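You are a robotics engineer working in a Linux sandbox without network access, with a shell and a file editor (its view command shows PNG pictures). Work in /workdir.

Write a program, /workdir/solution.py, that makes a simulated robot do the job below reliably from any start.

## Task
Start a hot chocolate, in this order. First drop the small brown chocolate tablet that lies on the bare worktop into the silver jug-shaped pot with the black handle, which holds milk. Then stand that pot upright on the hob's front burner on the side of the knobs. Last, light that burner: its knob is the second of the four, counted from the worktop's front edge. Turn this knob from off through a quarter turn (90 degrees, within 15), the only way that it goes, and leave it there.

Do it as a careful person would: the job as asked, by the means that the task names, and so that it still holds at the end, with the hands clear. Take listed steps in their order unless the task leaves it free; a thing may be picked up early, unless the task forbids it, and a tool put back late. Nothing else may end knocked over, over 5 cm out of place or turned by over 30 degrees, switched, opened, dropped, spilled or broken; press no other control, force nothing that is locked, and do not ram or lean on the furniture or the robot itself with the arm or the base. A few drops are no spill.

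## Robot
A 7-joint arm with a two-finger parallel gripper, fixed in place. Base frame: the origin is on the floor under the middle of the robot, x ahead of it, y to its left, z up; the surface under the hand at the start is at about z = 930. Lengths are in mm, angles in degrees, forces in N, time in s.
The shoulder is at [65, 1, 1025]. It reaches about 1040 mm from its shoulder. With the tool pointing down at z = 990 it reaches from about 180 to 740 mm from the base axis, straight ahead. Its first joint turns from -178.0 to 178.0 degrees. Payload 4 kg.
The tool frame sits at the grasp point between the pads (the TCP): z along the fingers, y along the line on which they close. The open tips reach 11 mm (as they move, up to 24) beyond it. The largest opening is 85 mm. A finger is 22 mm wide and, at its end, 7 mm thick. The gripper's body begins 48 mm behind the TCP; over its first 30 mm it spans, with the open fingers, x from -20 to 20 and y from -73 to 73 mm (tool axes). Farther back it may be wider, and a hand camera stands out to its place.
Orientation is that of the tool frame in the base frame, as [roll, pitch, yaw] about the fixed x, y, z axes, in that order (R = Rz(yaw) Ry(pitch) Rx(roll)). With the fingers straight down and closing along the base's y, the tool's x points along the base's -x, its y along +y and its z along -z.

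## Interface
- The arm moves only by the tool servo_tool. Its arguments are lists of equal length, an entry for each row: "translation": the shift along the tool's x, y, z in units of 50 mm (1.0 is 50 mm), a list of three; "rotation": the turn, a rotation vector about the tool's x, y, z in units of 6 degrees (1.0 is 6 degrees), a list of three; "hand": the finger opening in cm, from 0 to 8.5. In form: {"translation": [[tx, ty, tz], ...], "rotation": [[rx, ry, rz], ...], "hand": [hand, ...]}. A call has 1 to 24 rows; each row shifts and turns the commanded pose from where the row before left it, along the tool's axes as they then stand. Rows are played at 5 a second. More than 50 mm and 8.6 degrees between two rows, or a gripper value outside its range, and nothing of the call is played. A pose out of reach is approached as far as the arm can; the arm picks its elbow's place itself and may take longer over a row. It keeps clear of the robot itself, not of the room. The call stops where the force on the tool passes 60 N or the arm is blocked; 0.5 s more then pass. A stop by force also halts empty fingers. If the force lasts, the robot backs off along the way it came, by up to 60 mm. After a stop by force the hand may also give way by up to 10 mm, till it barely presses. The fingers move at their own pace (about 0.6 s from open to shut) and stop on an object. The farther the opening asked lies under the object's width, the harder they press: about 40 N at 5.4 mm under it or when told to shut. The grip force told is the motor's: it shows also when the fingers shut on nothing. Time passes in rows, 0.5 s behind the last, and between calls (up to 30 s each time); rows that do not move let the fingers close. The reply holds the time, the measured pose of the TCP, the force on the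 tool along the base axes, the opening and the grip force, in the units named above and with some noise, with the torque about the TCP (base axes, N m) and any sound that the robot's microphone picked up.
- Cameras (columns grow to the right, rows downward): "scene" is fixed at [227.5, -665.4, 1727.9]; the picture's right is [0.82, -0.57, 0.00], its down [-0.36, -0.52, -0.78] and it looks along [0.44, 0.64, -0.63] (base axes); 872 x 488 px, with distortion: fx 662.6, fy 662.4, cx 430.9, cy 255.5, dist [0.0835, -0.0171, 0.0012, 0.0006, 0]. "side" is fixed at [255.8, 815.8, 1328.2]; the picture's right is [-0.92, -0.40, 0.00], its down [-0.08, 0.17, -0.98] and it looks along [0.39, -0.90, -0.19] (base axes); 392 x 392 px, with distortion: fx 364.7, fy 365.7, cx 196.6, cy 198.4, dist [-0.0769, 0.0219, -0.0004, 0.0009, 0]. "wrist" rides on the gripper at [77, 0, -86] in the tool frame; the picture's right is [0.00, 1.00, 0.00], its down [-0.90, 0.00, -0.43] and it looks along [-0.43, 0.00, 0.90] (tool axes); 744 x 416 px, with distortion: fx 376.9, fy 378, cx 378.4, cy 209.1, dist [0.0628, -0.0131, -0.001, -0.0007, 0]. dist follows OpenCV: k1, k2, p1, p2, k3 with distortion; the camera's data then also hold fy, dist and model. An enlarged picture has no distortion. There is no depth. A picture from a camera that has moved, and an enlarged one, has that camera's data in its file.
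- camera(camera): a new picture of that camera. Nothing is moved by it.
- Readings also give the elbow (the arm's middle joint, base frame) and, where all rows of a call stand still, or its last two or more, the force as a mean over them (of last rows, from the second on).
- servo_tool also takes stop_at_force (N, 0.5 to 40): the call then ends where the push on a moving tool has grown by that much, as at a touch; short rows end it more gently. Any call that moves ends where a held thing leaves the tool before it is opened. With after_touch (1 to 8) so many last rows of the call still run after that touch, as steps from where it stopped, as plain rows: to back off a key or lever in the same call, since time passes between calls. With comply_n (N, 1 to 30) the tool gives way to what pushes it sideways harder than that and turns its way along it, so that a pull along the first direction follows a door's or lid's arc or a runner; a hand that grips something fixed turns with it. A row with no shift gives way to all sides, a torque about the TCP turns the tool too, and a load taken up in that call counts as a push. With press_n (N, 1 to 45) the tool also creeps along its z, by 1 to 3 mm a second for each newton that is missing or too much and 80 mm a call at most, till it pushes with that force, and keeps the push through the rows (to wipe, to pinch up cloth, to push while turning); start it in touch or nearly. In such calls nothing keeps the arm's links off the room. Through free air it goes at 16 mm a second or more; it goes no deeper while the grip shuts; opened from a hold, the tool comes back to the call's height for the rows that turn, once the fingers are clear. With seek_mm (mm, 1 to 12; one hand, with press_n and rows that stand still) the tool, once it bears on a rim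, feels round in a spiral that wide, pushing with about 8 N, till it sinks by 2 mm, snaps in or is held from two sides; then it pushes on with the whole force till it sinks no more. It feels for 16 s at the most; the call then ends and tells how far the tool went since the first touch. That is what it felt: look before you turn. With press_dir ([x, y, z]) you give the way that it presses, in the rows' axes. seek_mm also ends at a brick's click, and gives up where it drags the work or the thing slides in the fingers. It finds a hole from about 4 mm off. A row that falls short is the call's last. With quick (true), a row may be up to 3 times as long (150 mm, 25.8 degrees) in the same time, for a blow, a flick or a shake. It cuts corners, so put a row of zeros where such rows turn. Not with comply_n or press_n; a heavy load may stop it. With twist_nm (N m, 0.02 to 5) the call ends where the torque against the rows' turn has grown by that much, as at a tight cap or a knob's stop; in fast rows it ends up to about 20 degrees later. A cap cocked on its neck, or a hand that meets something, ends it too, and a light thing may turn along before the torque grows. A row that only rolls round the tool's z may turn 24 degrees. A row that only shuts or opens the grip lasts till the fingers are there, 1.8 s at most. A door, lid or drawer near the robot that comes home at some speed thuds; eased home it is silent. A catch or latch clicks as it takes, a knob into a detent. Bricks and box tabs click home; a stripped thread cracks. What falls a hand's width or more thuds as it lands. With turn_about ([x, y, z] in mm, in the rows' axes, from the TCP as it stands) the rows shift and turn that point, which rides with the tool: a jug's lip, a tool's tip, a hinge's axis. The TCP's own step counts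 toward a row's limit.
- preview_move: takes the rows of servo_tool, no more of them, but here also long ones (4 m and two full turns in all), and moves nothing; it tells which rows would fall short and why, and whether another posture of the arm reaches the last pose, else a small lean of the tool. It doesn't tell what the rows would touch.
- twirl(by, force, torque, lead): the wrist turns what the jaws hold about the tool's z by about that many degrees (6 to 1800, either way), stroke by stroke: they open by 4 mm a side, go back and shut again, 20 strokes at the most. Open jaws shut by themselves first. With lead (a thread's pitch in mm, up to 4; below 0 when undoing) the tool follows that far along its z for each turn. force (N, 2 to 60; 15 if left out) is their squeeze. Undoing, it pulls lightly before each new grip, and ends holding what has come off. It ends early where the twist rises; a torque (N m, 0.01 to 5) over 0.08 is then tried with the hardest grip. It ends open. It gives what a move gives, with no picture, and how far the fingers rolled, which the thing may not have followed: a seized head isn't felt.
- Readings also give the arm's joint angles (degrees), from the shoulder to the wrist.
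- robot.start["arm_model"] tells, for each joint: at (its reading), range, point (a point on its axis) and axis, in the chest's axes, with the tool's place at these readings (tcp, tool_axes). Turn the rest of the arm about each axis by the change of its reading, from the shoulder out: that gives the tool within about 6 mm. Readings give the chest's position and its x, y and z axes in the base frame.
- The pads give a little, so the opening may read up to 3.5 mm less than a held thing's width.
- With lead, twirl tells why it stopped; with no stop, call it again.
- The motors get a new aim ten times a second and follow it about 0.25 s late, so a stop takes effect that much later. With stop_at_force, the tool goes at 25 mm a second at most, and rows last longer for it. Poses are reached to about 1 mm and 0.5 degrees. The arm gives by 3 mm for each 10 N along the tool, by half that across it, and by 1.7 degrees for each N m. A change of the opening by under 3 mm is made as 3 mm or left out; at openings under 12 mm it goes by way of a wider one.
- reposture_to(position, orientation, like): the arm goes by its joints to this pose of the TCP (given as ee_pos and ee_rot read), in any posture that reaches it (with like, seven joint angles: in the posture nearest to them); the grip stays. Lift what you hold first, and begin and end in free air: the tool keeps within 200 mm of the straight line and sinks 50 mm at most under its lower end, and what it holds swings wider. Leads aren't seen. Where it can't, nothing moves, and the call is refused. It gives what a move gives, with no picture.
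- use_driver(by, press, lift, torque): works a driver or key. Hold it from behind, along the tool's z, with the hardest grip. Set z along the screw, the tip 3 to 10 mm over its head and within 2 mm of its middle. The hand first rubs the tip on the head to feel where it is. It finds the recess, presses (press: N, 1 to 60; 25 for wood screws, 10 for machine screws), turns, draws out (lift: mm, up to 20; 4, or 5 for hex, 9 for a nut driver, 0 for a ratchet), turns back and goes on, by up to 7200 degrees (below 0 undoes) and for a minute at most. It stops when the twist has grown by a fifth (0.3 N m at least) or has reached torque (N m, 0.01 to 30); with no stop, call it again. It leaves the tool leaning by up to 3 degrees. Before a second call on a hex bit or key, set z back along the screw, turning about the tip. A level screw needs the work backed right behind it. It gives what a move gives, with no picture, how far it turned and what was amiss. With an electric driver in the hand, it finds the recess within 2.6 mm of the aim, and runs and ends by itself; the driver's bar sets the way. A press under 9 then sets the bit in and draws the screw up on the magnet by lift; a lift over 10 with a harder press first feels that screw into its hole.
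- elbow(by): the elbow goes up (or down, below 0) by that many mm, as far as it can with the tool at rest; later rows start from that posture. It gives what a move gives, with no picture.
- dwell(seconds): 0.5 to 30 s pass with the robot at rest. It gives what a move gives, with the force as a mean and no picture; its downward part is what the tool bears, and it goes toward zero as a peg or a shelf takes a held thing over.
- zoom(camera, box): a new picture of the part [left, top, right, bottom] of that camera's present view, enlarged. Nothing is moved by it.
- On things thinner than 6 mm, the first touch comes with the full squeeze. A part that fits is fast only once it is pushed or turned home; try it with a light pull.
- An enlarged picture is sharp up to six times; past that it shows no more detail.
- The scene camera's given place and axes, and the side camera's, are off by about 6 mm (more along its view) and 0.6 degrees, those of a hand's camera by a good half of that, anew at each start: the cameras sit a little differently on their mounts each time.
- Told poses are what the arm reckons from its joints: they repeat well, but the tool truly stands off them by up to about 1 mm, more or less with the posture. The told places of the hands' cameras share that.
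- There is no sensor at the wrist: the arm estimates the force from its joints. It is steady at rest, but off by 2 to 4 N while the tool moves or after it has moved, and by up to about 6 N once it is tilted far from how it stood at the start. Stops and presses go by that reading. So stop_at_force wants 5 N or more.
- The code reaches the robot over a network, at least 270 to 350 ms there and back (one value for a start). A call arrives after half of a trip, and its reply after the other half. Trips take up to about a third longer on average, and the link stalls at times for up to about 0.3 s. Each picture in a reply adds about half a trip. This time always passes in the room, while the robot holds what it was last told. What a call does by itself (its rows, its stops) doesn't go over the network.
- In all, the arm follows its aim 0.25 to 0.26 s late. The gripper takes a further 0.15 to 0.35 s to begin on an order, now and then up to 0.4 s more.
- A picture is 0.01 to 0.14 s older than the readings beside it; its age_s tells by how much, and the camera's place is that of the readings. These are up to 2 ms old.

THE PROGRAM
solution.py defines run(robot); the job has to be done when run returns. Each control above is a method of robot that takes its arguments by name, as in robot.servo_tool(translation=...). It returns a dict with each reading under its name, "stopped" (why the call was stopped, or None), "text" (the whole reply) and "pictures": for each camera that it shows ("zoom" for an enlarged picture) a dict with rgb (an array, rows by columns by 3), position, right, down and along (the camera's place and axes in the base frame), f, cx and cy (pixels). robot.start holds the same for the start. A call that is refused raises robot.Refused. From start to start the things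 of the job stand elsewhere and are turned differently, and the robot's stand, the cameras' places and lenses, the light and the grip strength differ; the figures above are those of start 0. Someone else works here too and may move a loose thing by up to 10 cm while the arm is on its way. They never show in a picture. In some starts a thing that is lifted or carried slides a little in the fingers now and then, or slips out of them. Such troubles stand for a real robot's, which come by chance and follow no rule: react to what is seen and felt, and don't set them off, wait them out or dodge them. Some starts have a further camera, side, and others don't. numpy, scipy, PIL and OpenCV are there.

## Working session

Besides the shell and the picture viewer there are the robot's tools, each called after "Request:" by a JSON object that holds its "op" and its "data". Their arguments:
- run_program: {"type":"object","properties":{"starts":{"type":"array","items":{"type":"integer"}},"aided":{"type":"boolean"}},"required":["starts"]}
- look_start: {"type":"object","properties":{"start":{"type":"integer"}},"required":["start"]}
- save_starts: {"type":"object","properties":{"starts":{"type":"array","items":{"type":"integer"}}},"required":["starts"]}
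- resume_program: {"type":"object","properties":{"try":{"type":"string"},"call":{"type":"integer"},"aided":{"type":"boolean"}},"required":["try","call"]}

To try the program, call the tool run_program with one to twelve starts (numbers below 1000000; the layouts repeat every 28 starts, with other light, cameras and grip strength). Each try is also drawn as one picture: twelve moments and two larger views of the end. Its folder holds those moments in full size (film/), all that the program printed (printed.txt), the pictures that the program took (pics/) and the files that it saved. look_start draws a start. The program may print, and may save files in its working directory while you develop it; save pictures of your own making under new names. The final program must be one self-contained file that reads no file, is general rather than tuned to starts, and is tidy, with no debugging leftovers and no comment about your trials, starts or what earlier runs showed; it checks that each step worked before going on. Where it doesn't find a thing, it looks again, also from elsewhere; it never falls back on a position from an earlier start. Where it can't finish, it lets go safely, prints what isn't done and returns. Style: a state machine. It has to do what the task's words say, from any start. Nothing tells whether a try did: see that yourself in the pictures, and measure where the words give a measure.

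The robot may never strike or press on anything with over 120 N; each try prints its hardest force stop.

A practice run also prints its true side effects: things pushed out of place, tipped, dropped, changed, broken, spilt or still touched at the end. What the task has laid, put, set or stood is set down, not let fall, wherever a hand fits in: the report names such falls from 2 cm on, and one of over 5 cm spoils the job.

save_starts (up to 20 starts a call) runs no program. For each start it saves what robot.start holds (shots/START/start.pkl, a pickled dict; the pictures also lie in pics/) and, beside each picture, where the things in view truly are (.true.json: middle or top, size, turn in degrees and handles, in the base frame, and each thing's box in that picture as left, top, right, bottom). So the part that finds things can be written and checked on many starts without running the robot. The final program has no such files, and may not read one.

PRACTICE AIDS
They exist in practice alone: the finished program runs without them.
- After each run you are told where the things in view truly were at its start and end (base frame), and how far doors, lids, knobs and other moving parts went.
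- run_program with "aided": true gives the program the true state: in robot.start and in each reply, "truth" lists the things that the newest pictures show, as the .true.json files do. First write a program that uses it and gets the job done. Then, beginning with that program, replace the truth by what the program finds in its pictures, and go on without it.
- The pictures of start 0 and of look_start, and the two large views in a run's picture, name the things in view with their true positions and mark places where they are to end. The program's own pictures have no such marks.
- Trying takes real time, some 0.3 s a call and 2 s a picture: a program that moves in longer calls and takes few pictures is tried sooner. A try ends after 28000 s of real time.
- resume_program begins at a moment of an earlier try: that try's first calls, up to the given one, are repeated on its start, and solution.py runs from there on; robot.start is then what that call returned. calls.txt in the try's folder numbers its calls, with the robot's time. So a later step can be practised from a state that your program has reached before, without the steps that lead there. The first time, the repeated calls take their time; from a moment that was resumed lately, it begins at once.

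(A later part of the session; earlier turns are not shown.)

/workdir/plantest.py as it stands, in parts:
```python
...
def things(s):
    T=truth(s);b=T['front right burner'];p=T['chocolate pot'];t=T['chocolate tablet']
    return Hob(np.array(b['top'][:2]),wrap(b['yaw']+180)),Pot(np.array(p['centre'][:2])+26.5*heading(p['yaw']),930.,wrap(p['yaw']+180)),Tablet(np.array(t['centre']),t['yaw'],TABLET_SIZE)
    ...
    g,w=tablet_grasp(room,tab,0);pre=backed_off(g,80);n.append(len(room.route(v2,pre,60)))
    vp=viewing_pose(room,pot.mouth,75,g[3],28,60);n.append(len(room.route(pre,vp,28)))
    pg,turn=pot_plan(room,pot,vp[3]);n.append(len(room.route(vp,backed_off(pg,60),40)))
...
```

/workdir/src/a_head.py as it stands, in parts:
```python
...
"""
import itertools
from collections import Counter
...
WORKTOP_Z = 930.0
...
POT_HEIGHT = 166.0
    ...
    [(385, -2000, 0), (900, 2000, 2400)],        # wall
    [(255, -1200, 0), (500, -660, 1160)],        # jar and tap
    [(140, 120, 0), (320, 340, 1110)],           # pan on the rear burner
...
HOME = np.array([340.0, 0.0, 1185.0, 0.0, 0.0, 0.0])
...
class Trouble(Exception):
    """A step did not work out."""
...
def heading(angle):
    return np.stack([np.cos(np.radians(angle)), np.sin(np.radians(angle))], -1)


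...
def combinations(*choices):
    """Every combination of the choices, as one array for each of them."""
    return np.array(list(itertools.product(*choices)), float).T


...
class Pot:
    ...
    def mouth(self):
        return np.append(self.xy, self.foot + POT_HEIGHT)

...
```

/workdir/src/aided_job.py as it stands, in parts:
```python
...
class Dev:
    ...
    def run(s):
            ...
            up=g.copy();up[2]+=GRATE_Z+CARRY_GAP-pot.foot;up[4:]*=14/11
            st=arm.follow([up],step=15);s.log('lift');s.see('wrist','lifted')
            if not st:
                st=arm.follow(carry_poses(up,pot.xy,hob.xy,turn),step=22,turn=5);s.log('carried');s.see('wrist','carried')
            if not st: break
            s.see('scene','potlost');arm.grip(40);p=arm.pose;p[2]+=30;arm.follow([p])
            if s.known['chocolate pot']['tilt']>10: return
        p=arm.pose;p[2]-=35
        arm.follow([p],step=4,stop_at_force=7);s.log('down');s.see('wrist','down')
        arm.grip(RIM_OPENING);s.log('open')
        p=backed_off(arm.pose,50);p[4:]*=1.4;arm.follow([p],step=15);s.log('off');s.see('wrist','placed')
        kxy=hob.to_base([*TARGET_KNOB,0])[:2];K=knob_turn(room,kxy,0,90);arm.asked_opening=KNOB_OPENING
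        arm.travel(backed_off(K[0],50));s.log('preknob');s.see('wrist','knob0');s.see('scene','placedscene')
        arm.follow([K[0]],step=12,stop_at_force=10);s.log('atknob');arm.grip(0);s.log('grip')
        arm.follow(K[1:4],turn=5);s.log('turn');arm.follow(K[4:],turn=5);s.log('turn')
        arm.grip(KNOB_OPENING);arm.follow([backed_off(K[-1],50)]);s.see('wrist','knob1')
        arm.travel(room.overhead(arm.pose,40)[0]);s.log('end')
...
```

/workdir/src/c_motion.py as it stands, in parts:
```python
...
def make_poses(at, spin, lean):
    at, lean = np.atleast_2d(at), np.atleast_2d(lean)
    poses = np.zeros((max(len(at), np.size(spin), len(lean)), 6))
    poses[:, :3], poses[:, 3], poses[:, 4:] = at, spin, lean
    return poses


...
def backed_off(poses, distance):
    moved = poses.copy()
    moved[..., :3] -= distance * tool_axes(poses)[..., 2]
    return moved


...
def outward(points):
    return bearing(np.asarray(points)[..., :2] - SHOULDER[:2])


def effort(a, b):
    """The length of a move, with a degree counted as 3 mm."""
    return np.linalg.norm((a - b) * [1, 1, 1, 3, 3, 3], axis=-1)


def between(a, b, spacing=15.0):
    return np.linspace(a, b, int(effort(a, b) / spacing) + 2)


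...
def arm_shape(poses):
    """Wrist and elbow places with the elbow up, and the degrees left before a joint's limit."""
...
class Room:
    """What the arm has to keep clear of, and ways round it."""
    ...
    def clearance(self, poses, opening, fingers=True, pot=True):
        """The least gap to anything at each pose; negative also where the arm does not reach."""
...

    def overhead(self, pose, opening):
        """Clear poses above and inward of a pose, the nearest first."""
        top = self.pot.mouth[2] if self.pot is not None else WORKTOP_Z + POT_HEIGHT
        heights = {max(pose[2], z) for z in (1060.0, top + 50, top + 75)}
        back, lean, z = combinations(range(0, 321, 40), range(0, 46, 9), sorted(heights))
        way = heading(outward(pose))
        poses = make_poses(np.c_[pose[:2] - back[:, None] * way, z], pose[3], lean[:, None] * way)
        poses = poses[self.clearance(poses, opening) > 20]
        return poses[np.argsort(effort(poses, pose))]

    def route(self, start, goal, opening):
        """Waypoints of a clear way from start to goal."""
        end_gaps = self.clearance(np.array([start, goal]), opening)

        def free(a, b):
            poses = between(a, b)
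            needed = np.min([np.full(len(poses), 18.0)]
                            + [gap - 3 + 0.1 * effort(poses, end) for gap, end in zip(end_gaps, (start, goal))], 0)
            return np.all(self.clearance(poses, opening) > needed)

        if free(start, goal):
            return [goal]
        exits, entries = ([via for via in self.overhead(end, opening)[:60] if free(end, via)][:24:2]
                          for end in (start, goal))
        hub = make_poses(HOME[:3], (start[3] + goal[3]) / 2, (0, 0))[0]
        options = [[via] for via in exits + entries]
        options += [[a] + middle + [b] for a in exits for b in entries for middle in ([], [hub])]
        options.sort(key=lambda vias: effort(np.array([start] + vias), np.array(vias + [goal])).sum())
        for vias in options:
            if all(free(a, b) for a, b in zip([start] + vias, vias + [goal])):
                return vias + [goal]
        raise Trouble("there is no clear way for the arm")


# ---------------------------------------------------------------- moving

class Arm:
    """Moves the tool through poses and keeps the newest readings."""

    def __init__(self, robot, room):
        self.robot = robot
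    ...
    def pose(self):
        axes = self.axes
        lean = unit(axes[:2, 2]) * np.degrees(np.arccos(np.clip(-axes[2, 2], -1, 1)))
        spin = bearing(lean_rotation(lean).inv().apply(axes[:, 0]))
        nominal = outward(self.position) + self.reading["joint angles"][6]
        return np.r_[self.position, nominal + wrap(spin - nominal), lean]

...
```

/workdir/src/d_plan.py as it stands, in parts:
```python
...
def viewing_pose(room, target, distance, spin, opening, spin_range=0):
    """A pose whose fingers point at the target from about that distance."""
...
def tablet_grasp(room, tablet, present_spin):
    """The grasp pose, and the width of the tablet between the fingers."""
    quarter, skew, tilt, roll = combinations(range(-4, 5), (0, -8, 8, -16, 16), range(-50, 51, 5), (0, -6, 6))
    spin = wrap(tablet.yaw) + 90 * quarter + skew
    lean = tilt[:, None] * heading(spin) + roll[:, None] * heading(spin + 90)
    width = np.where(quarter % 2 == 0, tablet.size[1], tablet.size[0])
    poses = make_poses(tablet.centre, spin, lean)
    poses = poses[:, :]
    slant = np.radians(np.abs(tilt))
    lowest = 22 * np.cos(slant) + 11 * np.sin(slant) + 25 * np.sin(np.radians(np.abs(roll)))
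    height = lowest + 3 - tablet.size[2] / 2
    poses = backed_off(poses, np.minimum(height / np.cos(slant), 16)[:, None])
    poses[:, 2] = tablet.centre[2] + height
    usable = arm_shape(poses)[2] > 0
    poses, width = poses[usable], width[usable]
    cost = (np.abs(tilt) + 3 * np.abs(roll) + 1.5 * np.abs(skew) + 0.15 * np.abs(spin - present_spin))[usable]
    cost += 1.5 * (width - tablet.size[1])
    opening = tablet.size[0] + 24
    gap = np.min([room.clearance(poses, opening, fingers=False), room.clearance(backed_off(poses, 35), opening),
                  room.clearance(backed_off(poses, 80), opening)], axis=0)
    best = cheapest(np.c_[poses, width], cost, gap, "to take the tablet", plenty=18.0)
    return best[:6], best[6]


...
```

Request:
{"op": "run_program", "data": {"starts": [1,3,6,7], "aided": true}}

```text
start 1: the program crashed; ended at 44 s after 20 calls; force stops 0; side effects: none; picture: runs/005_start1/film.png
truly, at the start (base frame, mm): chocolate tablet middle [762.0, -356.0, 940.0], turned 91.0 degrees; chocolate pot middle [454.0, -136.0, 1013.0], turned -53.0 degrees; front right burner top [595.0, 255.0, 980.0], turned -180.0 degrees; front right burner knob middle [660.0, 65.0, 951.0], turned to 0.0 degrees (shut 0.0, open 160.0); front left burner knob middle [560.0, 65.0, 951.0], turned to 0.0 degrees (shut 0.0, open 160.0); back right burner knob middle [760.0, 65.0, 951.0], turned to 0.0 degrees (shut 0.0, open 160.0)
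truly, at the end (base frame, mm): chocolate tablet middle [760.0, -358.0, 940.0], turned 82.0 degrees; chocolate pot middle [454.0, -136.0, 1013.0], turned -53.0 degrees; front right burner top [595.0, 255.0, 980.0], turned -180.0 degrees; front right burner knob middle [660.0, 65.0, 951.0], turned to 0.0 degrees (shut 0.0, open 160.0); soap dispenser middle [855.0, -460.0, 984.0], turned -180.0 degrees; soap pump middle [850.0, -466.0, 1059.0], slid to -0.0 (shut 0.0, open 8.0); back right burner knob middle [760.0, 65.0, 951.0], turned to 0.0 degrees (shut 0.0, open 160.0); back left burner knob middle [860.0, 65.0, 951.0], turned to 0.0 degrees (shut 0.0, open 160.0)
truly, parts that move: front right burner knob turns from 0 (shut) to 160 (open) degrees: 0 at the start, 0 to 0 on the way, 0 at the end; front left burner knob turns from 0 (shut) to 160 (open) degrees: 0 at the start, 0 to 0 on the way, 0 at the end; back right burner knob turns from 0 (shut) to 160 (open) degrees: 0 at the start, 0 to 0 on the way, 0 at the end; back left burner knob turns from 0 (shut) to 160 (open) degrees: 0 at the start, 0 to 0 on the way, 0 at the end; soap pump slides from 0 (shut) to 8 (open) mm: -0 at the start, -0 to -0 on the way, -0 at the end
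home t 10.0 [340.3, -0.2, 1185.4, -0.0, 0.0, -0.0] F [0.6, 0.7, -1.2] [-0.04, 0.22, 0.18] w 85.2 0.0 q [3.3, -4.2, 3.1, 85.0, 0.3, 99.2, 0.0] None []
hob t 14.9 [591.8, 135.2, 1128.3, 104.4, 14.4, 3.7] F [0.6, -0.4, -0.9] [0.11, -0.02, 0.25] w 85.2 0.0 q [5.8, 22.4, -13.7, 66.0, 6.2, 77.4, 86.0] None []
hob t 23.4 [591.2, 134.6, 1129.3, -75.7, 14.5, 3.7] F [0.1, 1.2, -0.8] [-0.17, -0.04, 0.15] w 85.2 0.0 q [25.6, 21.6, 18.8, 67.0, -8.4, 77.5, -83.9] None []
potview t 26.9 [469.4, -157.2, 1170.6, -75.7, -0.2, 0.1] F [1.3, -0.1, -1.8] [0.06, 0.34, 0.01] w 85.2 0.0 q [-4.7, 18.5, 26.3, 62.5, -8.3, 100.9, -47.4] None []
pre t 32.1 [689.0, -357.8, 1008.6, 1.2, 49.8, 0.8] F [2.2, 0.0, 1.7] [-0.35, 0.18, 0.14] w 60.0 0.1 q [-52.9, 39.2, -17.8, 80.3, -44.2, 30.6, 76.5] None []
at t 37.0 [749.9, -356.5, 956.1, 1.0, 50.1, 1.0] F [0.6, -0.6, 0.5] [0.03, -0.14, 0.49] w 60.0 0.0 q [-47.5, 48.4, -17.1, 72.9, -43.7, 26.6, 75.4] None []
grip t 39.0 [749.8, -356.3, 956.0, 1.0, 50.1, 1.0] F [0.5, -0.7, 0.7] [0.07, -0.12, 0.51] w 35.5 34.0 q [-47.5, 48.4, -17.2, 72.9, -43.7, 26.6, 75.4] None ['mean force: [0.42, -0.56, 0.68]']
lift t 40.6 [749.5, -356.4, 981.0, 1.0, 50.1, 1.0] F [1.3, -0.2, 0.1] [-0.1, -0.15, 0.43] w 35.5 35.0 q [-46.4, 46.3, -15.0, 71.4, -42.4, 29.6, 72.0] None []
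   truth tabheld chocolate tablet [762.0, -357.0, 965.0] 90.0 0
TROUBLE there is no clear way for the arm t 40.6 [749.5, -356.4, 981.0, 1.0, 50.1, 1.0] F [1.3, -0.2, 0.1] [-0.1, -0.15, 0.43] w 35.5 35.0 q [-46.4, 46.3, -15.0, 71.4, -42.4, 29.6, 72.0] None []
Traceback (most recent call last):
  File "solution.py", line 542, in run
    def run(robot): Dev(robot).run()
                    ~~~~~~~~~~~~~~^^
  File "solution.py", line 498, in run
    arm.travel(backed_off(g,80));s.log('pre');s.see('wrist','tabpre')
    ~~~~~~~~~~^^^^^^^^^^^^^^^^^^
  File "solution.py", line 339, in travel
    self.move(self.room.route(self.pose, goal, max(self.width, self.asked_opening)), **options)
              ~~~~~~~~~~~~~~~^^^^^^^^^^^^^^^^^^^^^^^^^^^^^^^^^^^^^^^^^^^^^^^^^^^^^^
  File "solution.py", line 265, in route
    raise Trouble("there is no clear way for the arm")
<run_path>.Trouble: there is no clear way for the arm

start 3: the program ran to its end; ended at 103 s after 50 calls; force stops 0; side effects: none; picture: runs/005_start3/film.png
truly, at the start (base frame, mm): chocolate tablet middle [438.0, -505.0, 940.0], turned 131.0 degrees; chocolate pot middle [443.0, -172.0, 1013.0], turned 43.0 degrees; front right burner top [595.0, 205.0, 980.0], turned -180.0 degrees; front right burner knob middle [660.0, 15.0, 951.0], turned to 0.0 degrees (shut 0.0, open 160.0); front left burner knob middle [560.0, 15.0, 951.0], turned to 0.0 degrees (shut 0.0, open 160.0); back right burner knob middle [760.0, 15.0, 951.0], turned to 0.0 degrees (shut 0.0, open 160.0); cutlery top drawer middle [503.0, -192.0, 764.0], slid to 0.0 (shut 0.0, open 340.0); back left burner knob middle [860.0, 15.0, 951.0], turned to 0.0 degrees (shut 0.0, open 160.0)
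truly, at the end (base frame, mm): chocolate tablet middle [599.0, 216.0, 994.0], turned 143.0 degrees; chocolate pot middle [580.0, 189.0, 1063.0], turned 55.0 degrees; front right burner top [595.0, 205.0, 980.0], turned -180.0 degrees; front right burner knob middle [660.0, 15.0, 951.0], turned to 90.1 degrees (shut 0.0, open 160.0); back right burner knob middle [760.0, 15.0, 951.0], turned to 0.0 degrees (shut 0.0, open 160.0); front left burner knob middle [560.0, 15.0, 951.0], turned to 0.0 degrees (shut 0.0, open 160.0); back left burner knob middle [860.0, 15.0, 951.0], turned to 0.0 degrees (shut 0.0, open 160.0); cutlery top drawer middle [503.0, -192.0, 764.0], slid to 0.0 (shut 0.0, open 340.0)
truly, parts that move: front right burner knob turns from 0 (shut) to 160 (open) degrees: 0 at the start, 0 to 90.1 on the way, 90.1 at the end; front left burner knob turns from 0 (shut) to 160 (open) degrees: 0 at the start, 0 to 0 on the way, 0 at the end; back right burner knob turns from 0 (shut) to 160 (open) degrees: 0 at the start, 0 to 0 on the way, 0 at the end; cutlery top drawer slides from 0 (shut) to 340 (open) mm: 0 at the start, 0 to 0 on the way, 0 at the end; back left burner knob turns from 0 (shut) to 160 (open) degrees: 0 at the start, 0 to 0 on the way, 0 at the end; soap pump slides from 0 (shut) to 8 (open) mm: -0 at the start, -0 to -0 on the way, -0 at the end
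-1.0, -5.4] [0.2, 0.32, 0.17] w 4.0 37.1 q [0.6, 0.1, 29.7, 88.8, -6.4, 79.7, -61.2] None []
   truth lifted chocolate tablet [464.0, -147.0, 1014.0] 141.0 1
   truth lifted chocolate pot [446.0, -169.0, 1083.0] 53.0 1
carried t 70.6 [543.3, 204.7, 1151.5, -88.9, 14.5, 0.3] F [1.0, -1.3, -3.9] [0.33, 0.25, 0.11] w 4.0 37.0 q [32.8, 19.5, 10.1, 65.2, 2.1, 82.2, -112.5] None []
   truth carried chocolate tablet [599.0, 217.0, 1015.0] 143.0 1
   truth carried chocolate pot [580.0, 190.0, 1084.0] 55.0 1
down t 73.8 [543.0, 204.1, 1130.8, -88.9, 14.5, 0.4] F [0.0, -0.6, -1.0] [0.28, 0.09, 0.17] w 4.0 36.7 q [32.8, 19.1, 10.0, 69.5, 2.2, 78.2, -112.8] stopped in row 9: the force on the tool changed by as much as was asked; the commanded pose now lies on the row's line, as far along as the tool got ["stopped in row 9: the force on the tool changed by as much as was asked; the commanded pose now lies on the row's line, as far along as the tool got"]
   truth down chocolate tablet [598.0, 216.0, 995.0] 143.0 1
   truth down chocolate pot [579.0, 190.0, 1064.0] 54.0 1
open t 76.4 [544.0, 203.8, 1130.9, -88.9, 14.4, -0.0] F [0.0, -0.1, 0.2] [0.15, -0.15, 0.09] w 40.0 0.1 q [33.0, 19.5, 10.1, 68.9, 2.5, 78.7, -112.9] None ['mean force: [-0.12, -0.22, -0.03]']
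off t 78.4 [530.8, 204.2, 1179.3, -89.0, 20.1, 0.2] F [-0.6, -0.3, 0.6] [0.17, -0.13, 0.11] w 40.0 0.1 q [36.2, 14.3, 10.2, 68.9, 6.4, 78.9, -115.9] None []
   truth placed chocolate tablet [599.0, 216.0, 994.0] 143.0 0
   truth placed chocolate pot [580.0, 189.0, 1063.0] 55.0 0
preknob t 84.7 [660.2, 14.4, 1026.5, -0.2, -0.1, -0.3] F [-0.4, 0.1, -1.0] [0.05, -0.15, 0.08] w 36.0 0.0 q [9.5, 43.4, 21.4, 47.1, -14.3, 91.6, 5.9] None []
atknob t 88.6 [660.6, 14.9, 975.8, -0.2, 0.1, 0.3] F [-0.2, 1.6, 1.9] [-0.17, -0.14, 0.02] w 36.0 0.1 q [10.0, 43.9, 20.6, 55.5, -14.5, 82.7, 6.9] None []
grip t 90.7 [660.6, 14.6, 976.0, 0.2, 0.1, 0.2] F [0.4, 0.8, 1.9] [-0.25, 0.03, 0.04] w 8.8 40.0 q [10.0, 43.9, 20.6, 55.5, -14.4, 82.7, 7.2] None ['mean force: [0.35, 1.09, 1.74]']
turn t 93.9 [660.4, 15.0, 976.0, 44.5, 0.1, -0.1] F [0.9, -1.3, -0.4] [0.29, -0.03, -0.02] w 8.8 39.8 q [5.8, 43.3, 10.3, 55.3, -7.0, 81.8, 47.2] None []
turn t 97.4 [660.1, 15.1, 976.0, 90.2, -0.0, -0.0] F [1.7, 0.9, 1.5] [0.05, 0.07, -0.02] w 9.2 39.9 q [1.8, 43.3, 1.2, 55.0, -0.8, 81.7, 89.4] None []
end t 102.8 [659.9, 15.7, 1060.6, 90.2, 0.1, 0.0] F [-1.0, 0.5, 0.0] [0.06, -0.19, -0.02] w 35.6 0.1 q [1.7, 43.1, 1.0, 40.0, -0.7, 96.9, 89.2] None []

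start 6: the program ran to its end; ended at 101 s after 50 calls; force stops 0; side effects: none; picture: runs/005_start6/film.png
truly, at the start (base frame, mm): chocolate tablet middle [-1.0, -655.0, 940.0], turned 128.0 degrees; chocolate pot middle [203.0, -521.0, 1013.0], turned -163.0 degrees; front right burner top [566.0, -346.0, 980.0], turned 135.0 degrees; front right burner knob middle [477.0, -527.0, 951.0], turned to 0.0 degrees (shut 0.0, open 160.0)
truly, at the end (base frame, mm): chocolate tablet middle [569.0, -347.0, 994.0], turned 171.0 degrees; chocolate pot middle [579.0, -326.0, 1063.0], turned -124.0 degrees; front right burner top [566.0, -346.0, 980.0], turned 135.0 degrees; front right burner knob middle [477.0, -527.0, 951.0], turned to 90.3 degrees (shut 0.0, open 160.0); front left burner knob middle [407.0, -456.0, 951.0], turned to 0.0 degrees (shut 0.0, open 160.0); back right burner knob middle [548.0, -598.0, 951.0], turned to 0.0 degrees (shut 0.0, open 160.0); back left burner knob middle [619.0, -668.0, 951.0], turned to 0.0 degrees (shut 0.0, open 160.0); cutlery top drawer middle [219.0, -562.0, 764.0], slid to 0.0 (shut 0.0, open 340.0)
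truly, parts that move: front right burner knob turns from 0 (shut) to 160 (open) degrees: 0 at the start, 0 to 90.3 on the way, 90.3 at the end; front left burner knob turns from 0 (shut) to 160 (open) degrees: 0 at the start, 0 to 0 on the way, 0 at the end; back right burner knob turns from 0 (shut) to 160 (open) degrees: 0 at the start, 0 to 0 on the way, 0 at the end; back left burner knob turns from 0 (shut) to 160 (open) degrees: 0 at the start, 0 to 0 on the way, 0 at the end; cutlery top drawer slides from 0 (shut) to 340 (open) mm: 0 at the start, 0 to 0 on the way, 0 at the end
-59.7, 14.7, 25.3, 72.8, -7.8, 80.6, 96.3] None []
   truth lifted chocolate tablet [175.0, -532.0, 1014.0] 129.0 1
   truth lifted chocolate pot [199.0, -522.0, 1083.0] -167.0 1
carried t 68.3 [523.9, -317.0, 1150.5, 55.6, 11.8, -8.2] F [-0.1, 0.7, -4.9] [0.08, 0.27, -0.2] w 2.9 25.0 q [-30.8, 24.2, 6.6, 58.2, -3.1, 83.3, 92.1] None []
   truth carried chocolate tablet [571.0, -348.0, 1016.0] 172.0 2
   truth carried chocolate pot [579.0, -326.0, 1085.0] -124.0 2
down t 71.5 [523.7, -316.7, 1130.8, 55.6, 11.5, -8.1] F [0.6, 2.2, -2.7] [-0.2, 0.44, -0.21] w 2.9 24.9 q [-30.7, 24.1, 6.4, 61.9, -2.9, 80.1, 91.9] stopped in row 9: the force on the tool changed by as much as was asked; the commanded pose now lies on the row's line, as far along as the tool got ["stopped in row 9: the force on the tool changed by as much as was asked; the commanded pose now lies on the row's line, as far along as the tool got"]
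   truth down chocolate tablet [569.0, -348.0, 995.0] 172.0 1
   truth down chocolate pot [578.0, -325.0, 1064.0] -124.0 1
open t 74.1 [523.6, -316.6, 1130.9, 55.6, 11.5, -8.1] F [0.4, 2.7, 0.2] [-0.39, 0.19, -0.2] w 40.0 0.1 q [-30.7, 24.1, 6.4, 61.8, -2.9, 80.1, 91.9] None ['mean force: [0.55, 2.5, -0.46]']
off t 76.1 [513.7, -309.7, 1179.5, 55.6, 16.0, -11.2] F [1.0, 1.7, 0.6] [-0.26, 0.28, -0.27] w 40.0 0.0 q [-30.4, 18.7, 6.3, 62.6, -2.4, 79.3, 91.7] None []
   truth placed chocolate tablet [569.0, -347.0, 994.0] 171.0 0
   truth placed chocolate pot [579.0, -326.0, 1063.0] -124.0 0
preknob t 81.7 [474.4, -522.1, 1026.2, -45.3, 3.9, -4.7] F [2.1, 2.0, 0.6] [-0.19, 0.54, -0.16] w 36.0 0.1 q [-45.2, 50.1, 24.0, 34.1, -19.4, 91.9, 13.1] None []
atknob t 85.6 [476.2, -524.6, 977.8, -44.7, 3.6, -4.9] F [0.9, 1.5, 0.4] [-0.15, 0.21, -0.13] w 36.0 0.0 q [-43.8, 50.6, 23.7, 42.4, -18.8, 83.5, 14.9] None []
grip t 87.5 [475.8, -525.1, 978.2, -44.9, 3.8, -4.9] F [-0.2, 0.0, -0.3] [-0.18, 0.04, -0.24] w 8.8 28.8 q [-43.9, 50.6, 23.7, 42.3, -18.9, 83.5, 14.7] None ['mean force: [0.38, 0.66, 0.12]']
turn t 90.7 [475.4, -525.9, 978.2, -0.7, 4.1, -4.5] F [-2.6, -2.4, -1.6] [0.1, -0.17, -0.39] w 9.6 28.9 q [-47.1, 50.2, 15.0, 41.9, -12.4, 82.9, 56.5] None []
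turn t 94.2 [475.9, -526.4, 978.1, 45.1, 3.4, -4.7] F [-0.9, -5.4, 3.5] [0.24, 0.39, -0.43] w 10.0 28.7 q [-49.7, 50.5, 6.4, 40.6, -5.0, 83.2, 99.0] None []
end t 100.6 [475.0, -517.4, 1059.9, 45.6, 6.0, -6.7] F [0.4, 2.1, 1.2] [-0.27, 0.2, -0.18] w 35.6 0.0 q [-50.0, 46.3, 5.8, 34.4, -5.1, 90.4, 98.9] None []

start 7: the program ran to its end; ended at 99 s after 50 calls; force stops 0; side effects: none; picture: runs/005_start7/film.png
truly, at the start (base frame, mm): chocolate tablet middle [448.0, -207.0, 940.0], turned -58.0 degrees; chocolate pot middle [493.0, -102.0, 1013.0], turned 180.0 degrees; front right burner top [645.0, 205.0, 980.0], turned -180.0 degrees; front right burner knob middle [710.0, 15.0, 951.0], turned to 0.0 degrees (shut 0.0, open 160.0); front left burner knob middle [610.0, 15.0, 951.0], turned to 0.0 degrees (shut 0.0, open 160.0); cutlery top drawer middle [553.0, -192.0, 764.0], slid to 0.0 (shut 0.0, open 340.0)
truly, at the end (base frame, mm): chocolate tablet middle [673.0, 194.0, 994.0], turned 40.0 degrees; chocolate pot middle [667.0, 216.0, 1063.0], turned -144.0 degrees; front right burner top [645.0, 205.0, 980.0], turned -180.0 degrees; front right burner knob middle [710.0, 15.0, 951.0], turned to 90.0 degrees (shut 0.0, open 160.0); front left burner knob middle [610.0, 15.0, 951.0], turned to 0.0 degrees (shut 0.0, open 160.0); back right burner knob middle [810.0, 15.0, 951.0], turned to 0.0 degrees (shut 0.0, open 160.0); back left burner knob middle [910.0, 15.0, 951.0], turned to 0.0 degrees (shut 0.0, open 160.0); cutlery top drawer middle [553.0, -192.0, 764.0], slid to 0.0 (shut 0.0, open 340.0)
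truly, parts that move: front right burner knob turns from 0 (shut) to 160 (open) degrees: 0 at the start, 0 to 90 on the way, 90 at the end; front left burner knob turns from 0 (shut) to 160 (open) degrees: 0 at the start, 0 to 0 on the way, 0 at the end; cutlery top drawer slides from 0 (shut) to 340 (open) mm: 0 at the start, 0 to 0 on the way, 0 at the end; back right burner knob turns from 0 (shut) to 160 (open) degrees: 0 at the start, 0 to 0 on the way, 0 at the end; back left burner knob turns from 0 (shut) to 160 (open) degrees: 0 at the start, 0 to 0 on the way, 0 at the end; cutlery second drawer slides from 0 (shut) to 340 (open) mm: 0 at the start, 0 to 0 on the way, 0 at the end
-3.4] F [0.0, -0.5, -4.7] [0.17, 0.5, 0.04] w 3.7 32.2 q [7.1, -3.3, 19.7, 92.0, 1.6, 77.7, -91.1] None []
   truth lifted chocolate tablet [480.0, -122.0, 1014.0] 13.0 1
   truth lifted chocolate pot [489.0, -96.0, 1082.0] -176.0 1
carried t 68.2 [597.5, 187.0, 1151.7, -70.9, 13.6, 4.2] F [0.2, -1.3, -4.4] [0.14, 0.28, 0.09] w 2.8 31.3 q [23.8, 25.6, 8.5, 55.9, -3.8, 84.5, -87.6] None []
   truth carried chocolate tablet [674.0, 196.0, 1013.0] 46.0 3
   truth carried chocolate pot [666.0, 219.0, 1081.0] -143.0 3
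down t 71.1 [597.1, 186.3, 1136.9, -71.0, 14.0, 4.6] F [1.7, -1.7, -2.3] [0.24, 0.49, 0.22] w 2.8 31.8 q [23.7, 24.8, 8.4, 59.9, -4.0, 80.9, -87.4] stopped in row 8: the force on the tool changed by as much as was asked; the commanded pose now lies on the row's line, as far along as the tool got ["stopped in row 8: the force on the tool changed by as much as was asked; the commanded pose now lies on the row's line, as far along as the tool got"]
   truth down chocolate tablet [674.0, 196.0, 998.0] 46.0 3
   truth down chocolate pot [666.0, 218.0, 1066.0] -143.0 3
open t 73.4 [597.5, 186.7, 1137.0, -71.0, 13.4, 4.6] F [0.7, -0.4, 0.5] [0.05, 0.05, 0.14] w 40.0 0.0 q [23.5, 25.3, 8.3, 59.0, -4.3, 81.7, -87.3] None ['mean force: [1.15, -0.6, -0.05]']
off t 75.5 [585.6, 182.8, 1185.4, -70.9, 18.6, 6.1] F [1.3, -0.4, -0.7] [0.2, 0.23, -0.01] w 40.0 0.1 q [24.3, 19.8, 8.5, 59.9, -3.4, 80.8, -87.8] None []
   truth placed chocolate tablet [673.0, 194.0, 994.0] 40.0 0
   truth placed chocolate pot [667.0, 216.0, 1063.0] -144.0 0
preknob t 80.5 [708.1, 15.2, 1026.2, 0.0, 3.3, 0.5] F [0.3, -1.1, 0.9] [0.09, 0.11, 0.1] w 36.1 0.1 q [1.6, 49.0, 1.8, 34.6, -1.8, 93.1, -0.6] None []
atknob t 84.6 [708.6, 14.9, 976.6, -0.0, 3.1, -0.1] F [-0.1, -0.6, 2.2] [0.03, 0.08, 0.01] w 36.1 0.0 q [1.9, 49.1, 1.8, 43.6, -1.3, 84.3, -0.6] None []
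grip t 86.6 [708.5, 14.8, 977.0, -0.0, 3.1, -0.1] F [0.3, -0.7, 3.0] [0.04, 0.31, 0.01] w 8.7 36.0 q [1.9, 49.0, 1.9, 43.6, -1.3, 84.3, -0.6] None ['mean force: [-0.1, -0.49, 2.51]']
turn t 89.8 [708.7, 14.6, 977.0, 44.9, 2.6, 0.8] F [-2.8, -2.0, 2.3] [0.64, 0.26, 0.01] w 9.2 35.6 q [-1.5, 50.0, -6.9, 42.1, 4.7, 85.5, 41.8] None []
turn t 93.1 [708.6, 14.7, 977.0, 89.7, 2.7, 0.1] F [-0.5, -2.8, 3.7] [0.73, 0.76, 0.06] w 9.7 36.2 q [-3.7, 50.5, -14.9, 42.1, 11.6, 85.7, 83.4] None []
end t 98.6 [706.9, 14.7, 1059.1, 90.0, 8.6, -0.0] F [0.1, -0.1, 0.6] [0.12, 0.11, 0.14] w 36.1 0.1 q [-3.8, 44.1, -15.3, 40.3, 11.6, 88.0, 83.9] None []
```

```bash
cd /workdir; cat > dbg.py <<'E'
from plantest import *
room=Room();room.hob,room.pot,tab=things(1)
a=np.array([749.5, -356.4, 981.0, 1.0, 50.1, 1.0]);b=viewing_pose(room,room.pot.mouth,65,a[3],28,60);print(b,room.clearance(np.array([a,b]),35.5))
for v in room.overhead(a,35.5)[:12]: print(v,room.clearance(between(a,v),35.5))
print(arm_shape(a[None]))
E
python3 dbg.py; grep -h -E "^(drop|in |grip|lift )" runs/005_start{3,6,7}/printed.txt | cut -c1-250
```

```text
[ 470. -157. 1161.    1.    0.   -0.] [28. 37.]
[ 643. -301. 1060.    1.   40.  -21.] [28. 20. 13.  6. -0. -3. -1.  4. 11. 18. 26. 33.]
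[ 607. -283. 1060.    1.   32.  -17.] [28. 21. 15.  9.  4.  1.  3.  7. 13. 21. 29. 36. 37. 29.]
[ 607. -283. 1060.    1.   24.  -12.] [28. 22. 16. 10.  4. -1. -3. -3.  0.  5. 11. 17. 23. 29. 35.]
[ 643. -301. 1146.    1.   40.  -21.] [ 28.  17.   6.  -5. -16. -21. -16. -10.  -5.   1.   6.  12.  17.  23.  30.  39.]
[ 643. -301. 1146.    1.   32.  -17.] [ 28.  17.   5.  -6. -17. -27. -23. -18. -14. -10.  -5.  -1.   3.   8.  16.  24.]
[ 643. -301. 1171.    1.   40.  -21.] [ 28.  16.   4.  -8. -20. -23. -18. -13.  -8.  -2.   3.   8.  14.  22.  31.  41.  46.]
[ 643. -301. 1171.    1.   32.  -17.] [ 28.  16.   4.  -8. -20. -28. -24. -20. -16. -12.  -8.  -4.   1.  10.  20.  30.  41.]
[ 572. -265. 1060.    1.   16.   -8.] [28. 22. 17. 12.  7.  3.  2.  2.  5. 10. 15. 21. 28. 34. 39. 36. 26.]
[ 607. -283. 1146.    1.   40.  -21.] [ 28.  18.   8.  -2. -11. -13.  -7.  -0.   7.  14.  21.  28.  34.  41.  48.  55.  64.  72.]
[ 607. -283. 1146.    1.   32.  -17.] [ 28.  18.   8.  -2. -12. -18. -13.  -7.  -1.   5.  10.  16.  22.  28.  34.  41.  48.  56.]
[ 607. -283. 1146.    1.   24.  -12.] [ 28.  18.   8.  -2. -12. -22. -19. -15. -10.  -5.   0.   5.  10.  15.  20.  26.  32.  40.]
[ 572. -265. 1060.    1.    8.   -4.] [28. 23. 17. 13.  8.  4.  0. -2. -2. -0.  3.  7. 12. 17. 22. 28. 33. 36.]
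(array([[ 512., -361., 1179.]]), array([[ 293., -186., 1322.]]), array([17.]))
grip t 39.7 [438.7, -505.2, 954.8, -48.9, -0.0, -0.0] F [0.3, 1.0, 1.9] [-0.04, 0.08, 0.1] w 27.6 39.1 q [-43.3, 50.4, 27.7, 47.9, -21.0, 85.5, 14.6] None ['mean force: [0.33, 0.97, 1.91]']
lift t 41.3 [437.3, -505.5, 979.9, -48.9, -0.0, -0.0] F [1.4, 0.6, -0.5] [-0.01, 0.22, -0.12] w 27.6 39.1 q [-44.0, 49.8, 27.6, 44.1, -20.7, 89.6, 13.9] None []
in t 48.2 [462.0, -154.2, 1091.0, -49.2, -0.2, 0.2] F [0.3, 0.9, 1.1] [-0.14, 0.0, 0.01] w 27.6 39.2 q [-2.3, 16.9, 26.7, 79.4, -7.6, 85.7, -20.6] None []
drop t 50.6 [462.0, -154.3, 1091.4, -49.2, -0.2, 0.2] F [0.4, 0.8, 1.1] [-0.13, -0.02, 0.02] w 38.4 0.0 q [-2.3, 16.9, 26.7, 79.4, -7.6, 85.7, -20.6] None ['mean force: [0.42, 0.91, 1.05]', 'heard: thud']
grip t 62.2 [410.7, -152.8, 1080.9, -91.0, 11.3, -0.3] F [0.0, -1.4, 1.9] [0.28, -0.01, 0.07] w 4.0 36.7 q [0.7, 2.0, 29.9, 99.4, -6.7, 68.9, -60.0] None ['mean force: [0.18, -0.02, 2.0]']
lift t 64.9 [411.6, -153.2, 1150.6, -90.8, 13.1, 0.0] F [0.8, -1.0, -5.4] [0.2, 0.32, 0.17] w 4.0 37.1 q [0.6, 0.1, 29.7, 88.8, -6.4, 79.7, -61.2] None []
grip t 90.7 [660.6, 14.6, 976.0, 0.2, 0.1, 0.2] F [0.4, 0.8, 1.9] [-0.25, 0.03, 0.04] w 8.8 40.0 q [10.0, 43.9, 20.6, 55.5, -14.4, 82.7, 7.2] None ['mean force: [0.35, 1.09, 1.74]']
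grip t 37.4 [-2.3, -654.2, 957.4, -52.2, 3.2, -4.4] F [2.4, 2.0, 2.8] [-0.38, 0.38, -0.11] w 27.6 29.0 q [-86.1, 51.7, 32.5, 46.1, -29.4, 84.2, 57.0] None ['mean force: [2.04, 2.12, 1.66]']
lift t 39.1 [-2.1, -653.6, 979.7, -52.3, 3.0, -3.7] F [-0.2, 0.5, -1.2] [-0.13, 0.14, -0.13] w 27.6 28.8 q [-86.9, 51.7, 32.5, 41.4, -28.9, 88.9, 55.5] None []
in t 45.8 [177.3, -528.2, 1091.3, -51.9, 0.1, -0.1] F [1.2, 0.3, 0.7] [0.1, 0.47, 0.02] w 27.6 29.1 q [-61.6, 34.4, 35.1, 54.3, -19.2, 96.0, 37.8] None []
drop t 48.1 [177.1, -528.3, 1091.5, -51.9, 0.1, -0.1] F [1.0, 0.3, 0.7] [0.1, 0.46, 0.0] w 38.4 0.1 q [-61.7, 34.5, 35.2, 54.3, -19.2, 96.0, 37.8] None ['mean force: [1.0, 0.4, 0.64]', 'heard: thud']
grip t 60.2 [167.1, -478.7, 1081.2, 12.6, 2.5, -11.0] F [2.2, 0.5, 3.9] [-0.33, 0.25, -0.14] w 2.9 25.0 q [-59.6, 16.8, 25.0, 82.3, -8.5, 71.2, 97.5] None ['mean force: [1.36, 0.98, 3.09]']
lift t 63.0 [165.5, -478.8, 1150.6, 12.4, 2.9, -13.1] F [2.8, 2.1, -4.4] [-0.01, 0.64, -0.35] w 2.9 24.4 q [-59.7, 14.7, 25.3, 72.8, -7.8, 80.6, 96.3] None []
grip t 87.5 [475.8, -525.1, 978.2, -44.9, 3.8, -4.9] F [-0.2, 0.0, -0.3] [-0.18, 0.04, -0.24] w 8.8 28.8 q [-43.9, 50.6, 23.7, 42.3, -18.9, 83.5, 14.7] None ['mean force: [0.38, 0.66, 0.12]']
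grip t 38.7 [452.3, -212.6, 958.0, -57.8, -13.2, 21.2] F [1.4, -2.0, 1.3] [0.21, 0.05, -0.05] w 27.6 35.9 q [-23.3, 40.6, 22.6, 71.3, -20.4, 95.5, -11.2] None ['mean force: [1.23, -1.9, 1.29]']
lift t 40.4 [451.4, -213.0, 982.6, -58.4, -13.5, 21.2] F [0.6, -0.5, -1.7] [0.12, 0.13, -0.13] w 27.6 35.4 q [-23.4, 39.5, 22.9, 68.6, -20.0, 99.2, -12.6] None []
in t 46.4 [467.0, -102.7, 1091.4, -58.2, 0.2, 0.1] F [0.7, -1.0, 1.5] [0.15, 0.11, 0.17] w 27.6 35.7 q [0.9, 14.7, 20.7, 81.7, -5.4, 84.4, -38.5] None []
drop t 48.7 [467.1, -102.8, 1091.6, -58.2, 0.3, 0.2] F [0.9, -1.2, 1.6] [0.19, 0.13, 0.16] w 38.4 0.1 q [0.9, 14.7, 20.7, 81.6, -5.4, 84.4, -38.5] None ['mean force: [0.87, -1.12, 1.51]', 'heard: thud']
grip t 60.3 [416.6, -90.4, 1081.0, -104.5, 11.0, -2.6] F [1.9, -2.1, 2.0] [0.17, 0.08, 0.06] w 3.7 32.1 q [6.5, -0.8, 21.0, 101.9, 0.1, 67.5, -90.0] None ['mean force: [1.22, -0.82, 1.48]']
lift t 63.2 [416.5, -88.2, 1150.0, -103.7, 13.0, -3.4] F [0.0, -0.5, -4.7] [0.17, 0.5, 0.04] w 3.7 32.2 q [7.1, -3.3, 19.7, 92.0, 1.6, 77.7, -91.1] None []
grip t 86.6 [708.5, 14.8, 977.0, -0.0, 3.1, -0.1] F [0.3, -0.7, 3.0] [0.04, 0.31, 0.01] w 8.7 36.0 q [1.9, 49.0, 1.9, 43.6, -1.3, 84.3, -0.6] None ['mean force: [-0.1, -0.49, 2.51]']
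```

View /workdir/runs/005_start7/film.png

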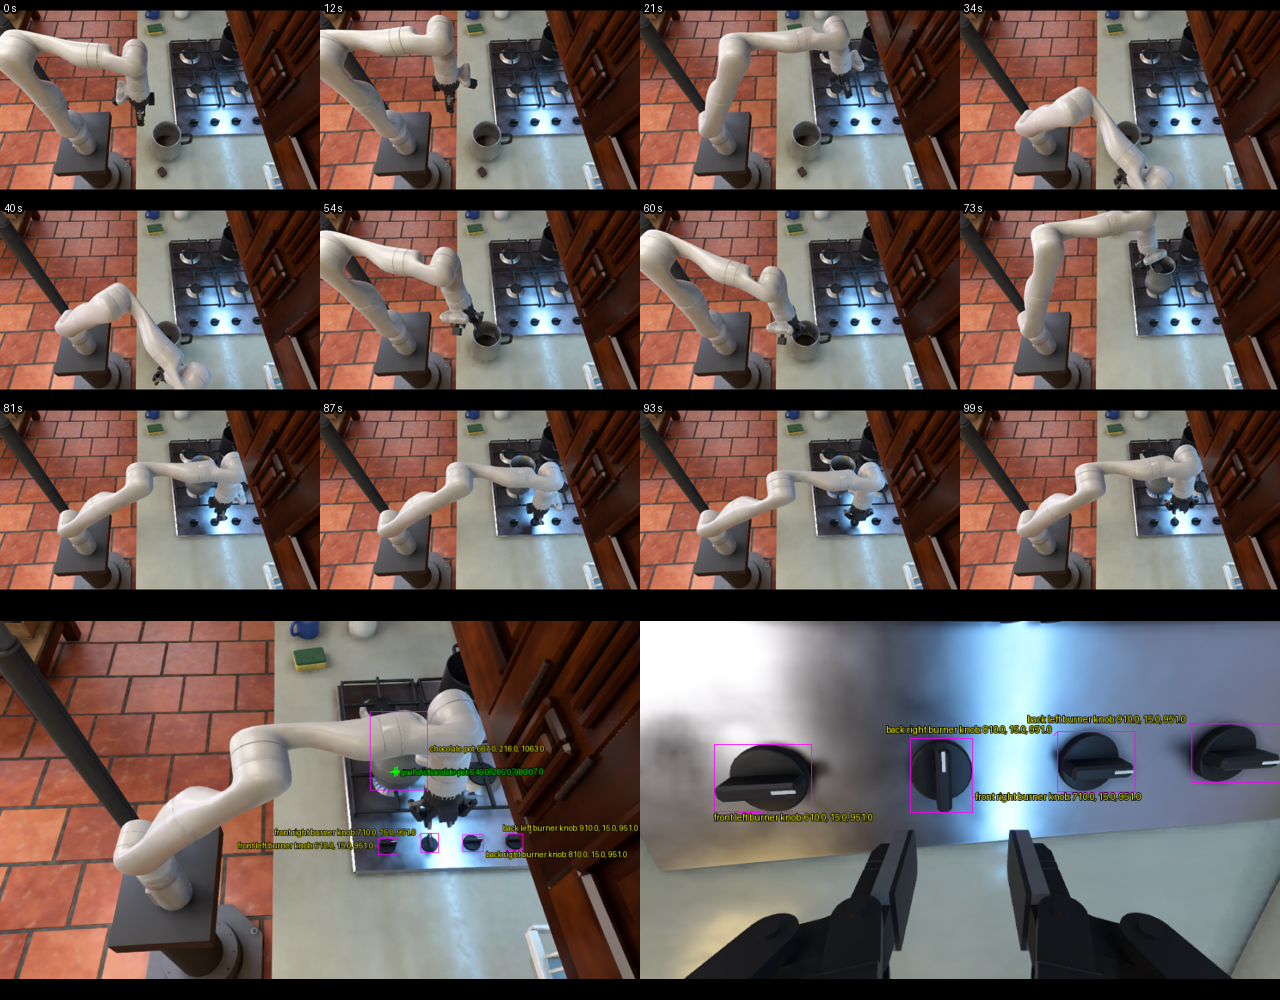

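```bash
cd /workdir; python3 - <<'E'
p='src/c_motion.py';s=open(p).read()
i=s.index('    def overhead(self');j=s.index('# ---------------------------------------------------------------- moving')
s=s[:i]+'''    def overhead(self, pose, opening):
        """Clear poses above and inward of a pose, the nearest first."""
        top = self.pot.mouth[2] if self.pot is not None else WORKTOP_Z + POT_HEIGHT
        heights = {max(pose[2], z) for z in (1060.0, top + 50, top + 75)}
        back, lean, z = combinations(range(0, 301, 60), range(0, 41, 10), sorted(heights))
        way = heading(outward(pose))
        poses = make_poses(np.c_[pose[:2] - back[:, None] * way, z], pose[3], lean[:, None] * way)
        poses = poses[self.clearance(poses, opening) > 20]
        return poses[np.argsort(effort(poses, pose))]

    def route(self, start, goal, opening):
        """Waypoints of a short, clear way from start to goal."""
        ends = np.array([start, goal])
        end_gaps = self.clearance(ends, opening)

        def free(a, b):
            poses = between(a, b)
            near_ends = [gap - 3 + 0.05 * effort(poses, end) for gap, end in zip(end_gaps, ends)]
            return np.all(self.clearance(poses, opening) > np.minimum(np.min(near_ends, axis=0), 18))

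        if free(start, goal):
            return [goal]
        hubs = make_poses(HOME[:3], np.linspace(start[3], goal[3], 3), (0, 0))
        nodes = np.vstack([ends, hubs] + [backed_off(ends, distance) for distance in (40, 90, 150, 220)]
                          + [self.overhead(end, opening)[:40] for end in ends])
        queue, reached = [(0.0, 0.0, [0])], set()
        while queue:
            _, spent, path = heapq.heappop(queue)
            last = path[-1]
            if last in reached or (last and not free(nodes[path[-2]], nodes[last])):
                continue
            if last == 1:
                return list(nodes[path[1:]])
            reached.add(last)
            costs = spent + effort(nodes, nodes[last]) + 20
            for node in set(range(len(nodes))) - reached:
                heapq.heappush(queue, (costs[node] + effort(nodes[node], goal), costs[node], path + [node]))
        raise Trouble("there is no clear way for the arm")


'''+s[j:]
open(p,'w').write(s)
p='src/a_head.py';s=open(p).read()
s=s.replace("import itertools","import heapq\nimport itertools").replace("[(255, -1200, 0), (500, -660, 1160)],        # jar and tap","[(222, -1200, 0), (500, -675, 1160)],        # soap dispenser and tap")
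open(p,'w').write(s)
p='src/d_plan.py';s=open(p).read()
s=s.replace("    poses = poses[:, :]\n","")
open(p,'w').write(s)
s=open('plantest.py').read().replace("room.route(pre,vp,28)","room.route(g+[0,0,25,0,0,0],vp,28)")
open('plantest.py','w').write(s)
p='src/aided_job.py';s=open(p).read()
s=s.replace("step=4,stop_at_force=7","step=4,stop_at_force=10")
open(p,'w').write(s)
E
python3 plantest.py | sed 's/.*knob//' | paste - - ; cat src/a_head.py src/c_motion.py src/d_plan.py src/aided_job.py > solution.py
```

```text
Traceback (most recent call last):
  File "/workdir/plantest.py", line 15, in <module>
    vp=viewing_pose(room,pot.mouth,75,g[3],28,60);n.append(len(room.route(g+[0,0,25,0,0,0],vp,28)))
                                                               ~~~~~~~~~~^^^^^^^^^^^^^^^^^^^^^^^^
  File "<string>", line 272, in route
Trouble: there is no clear way for the arm
```

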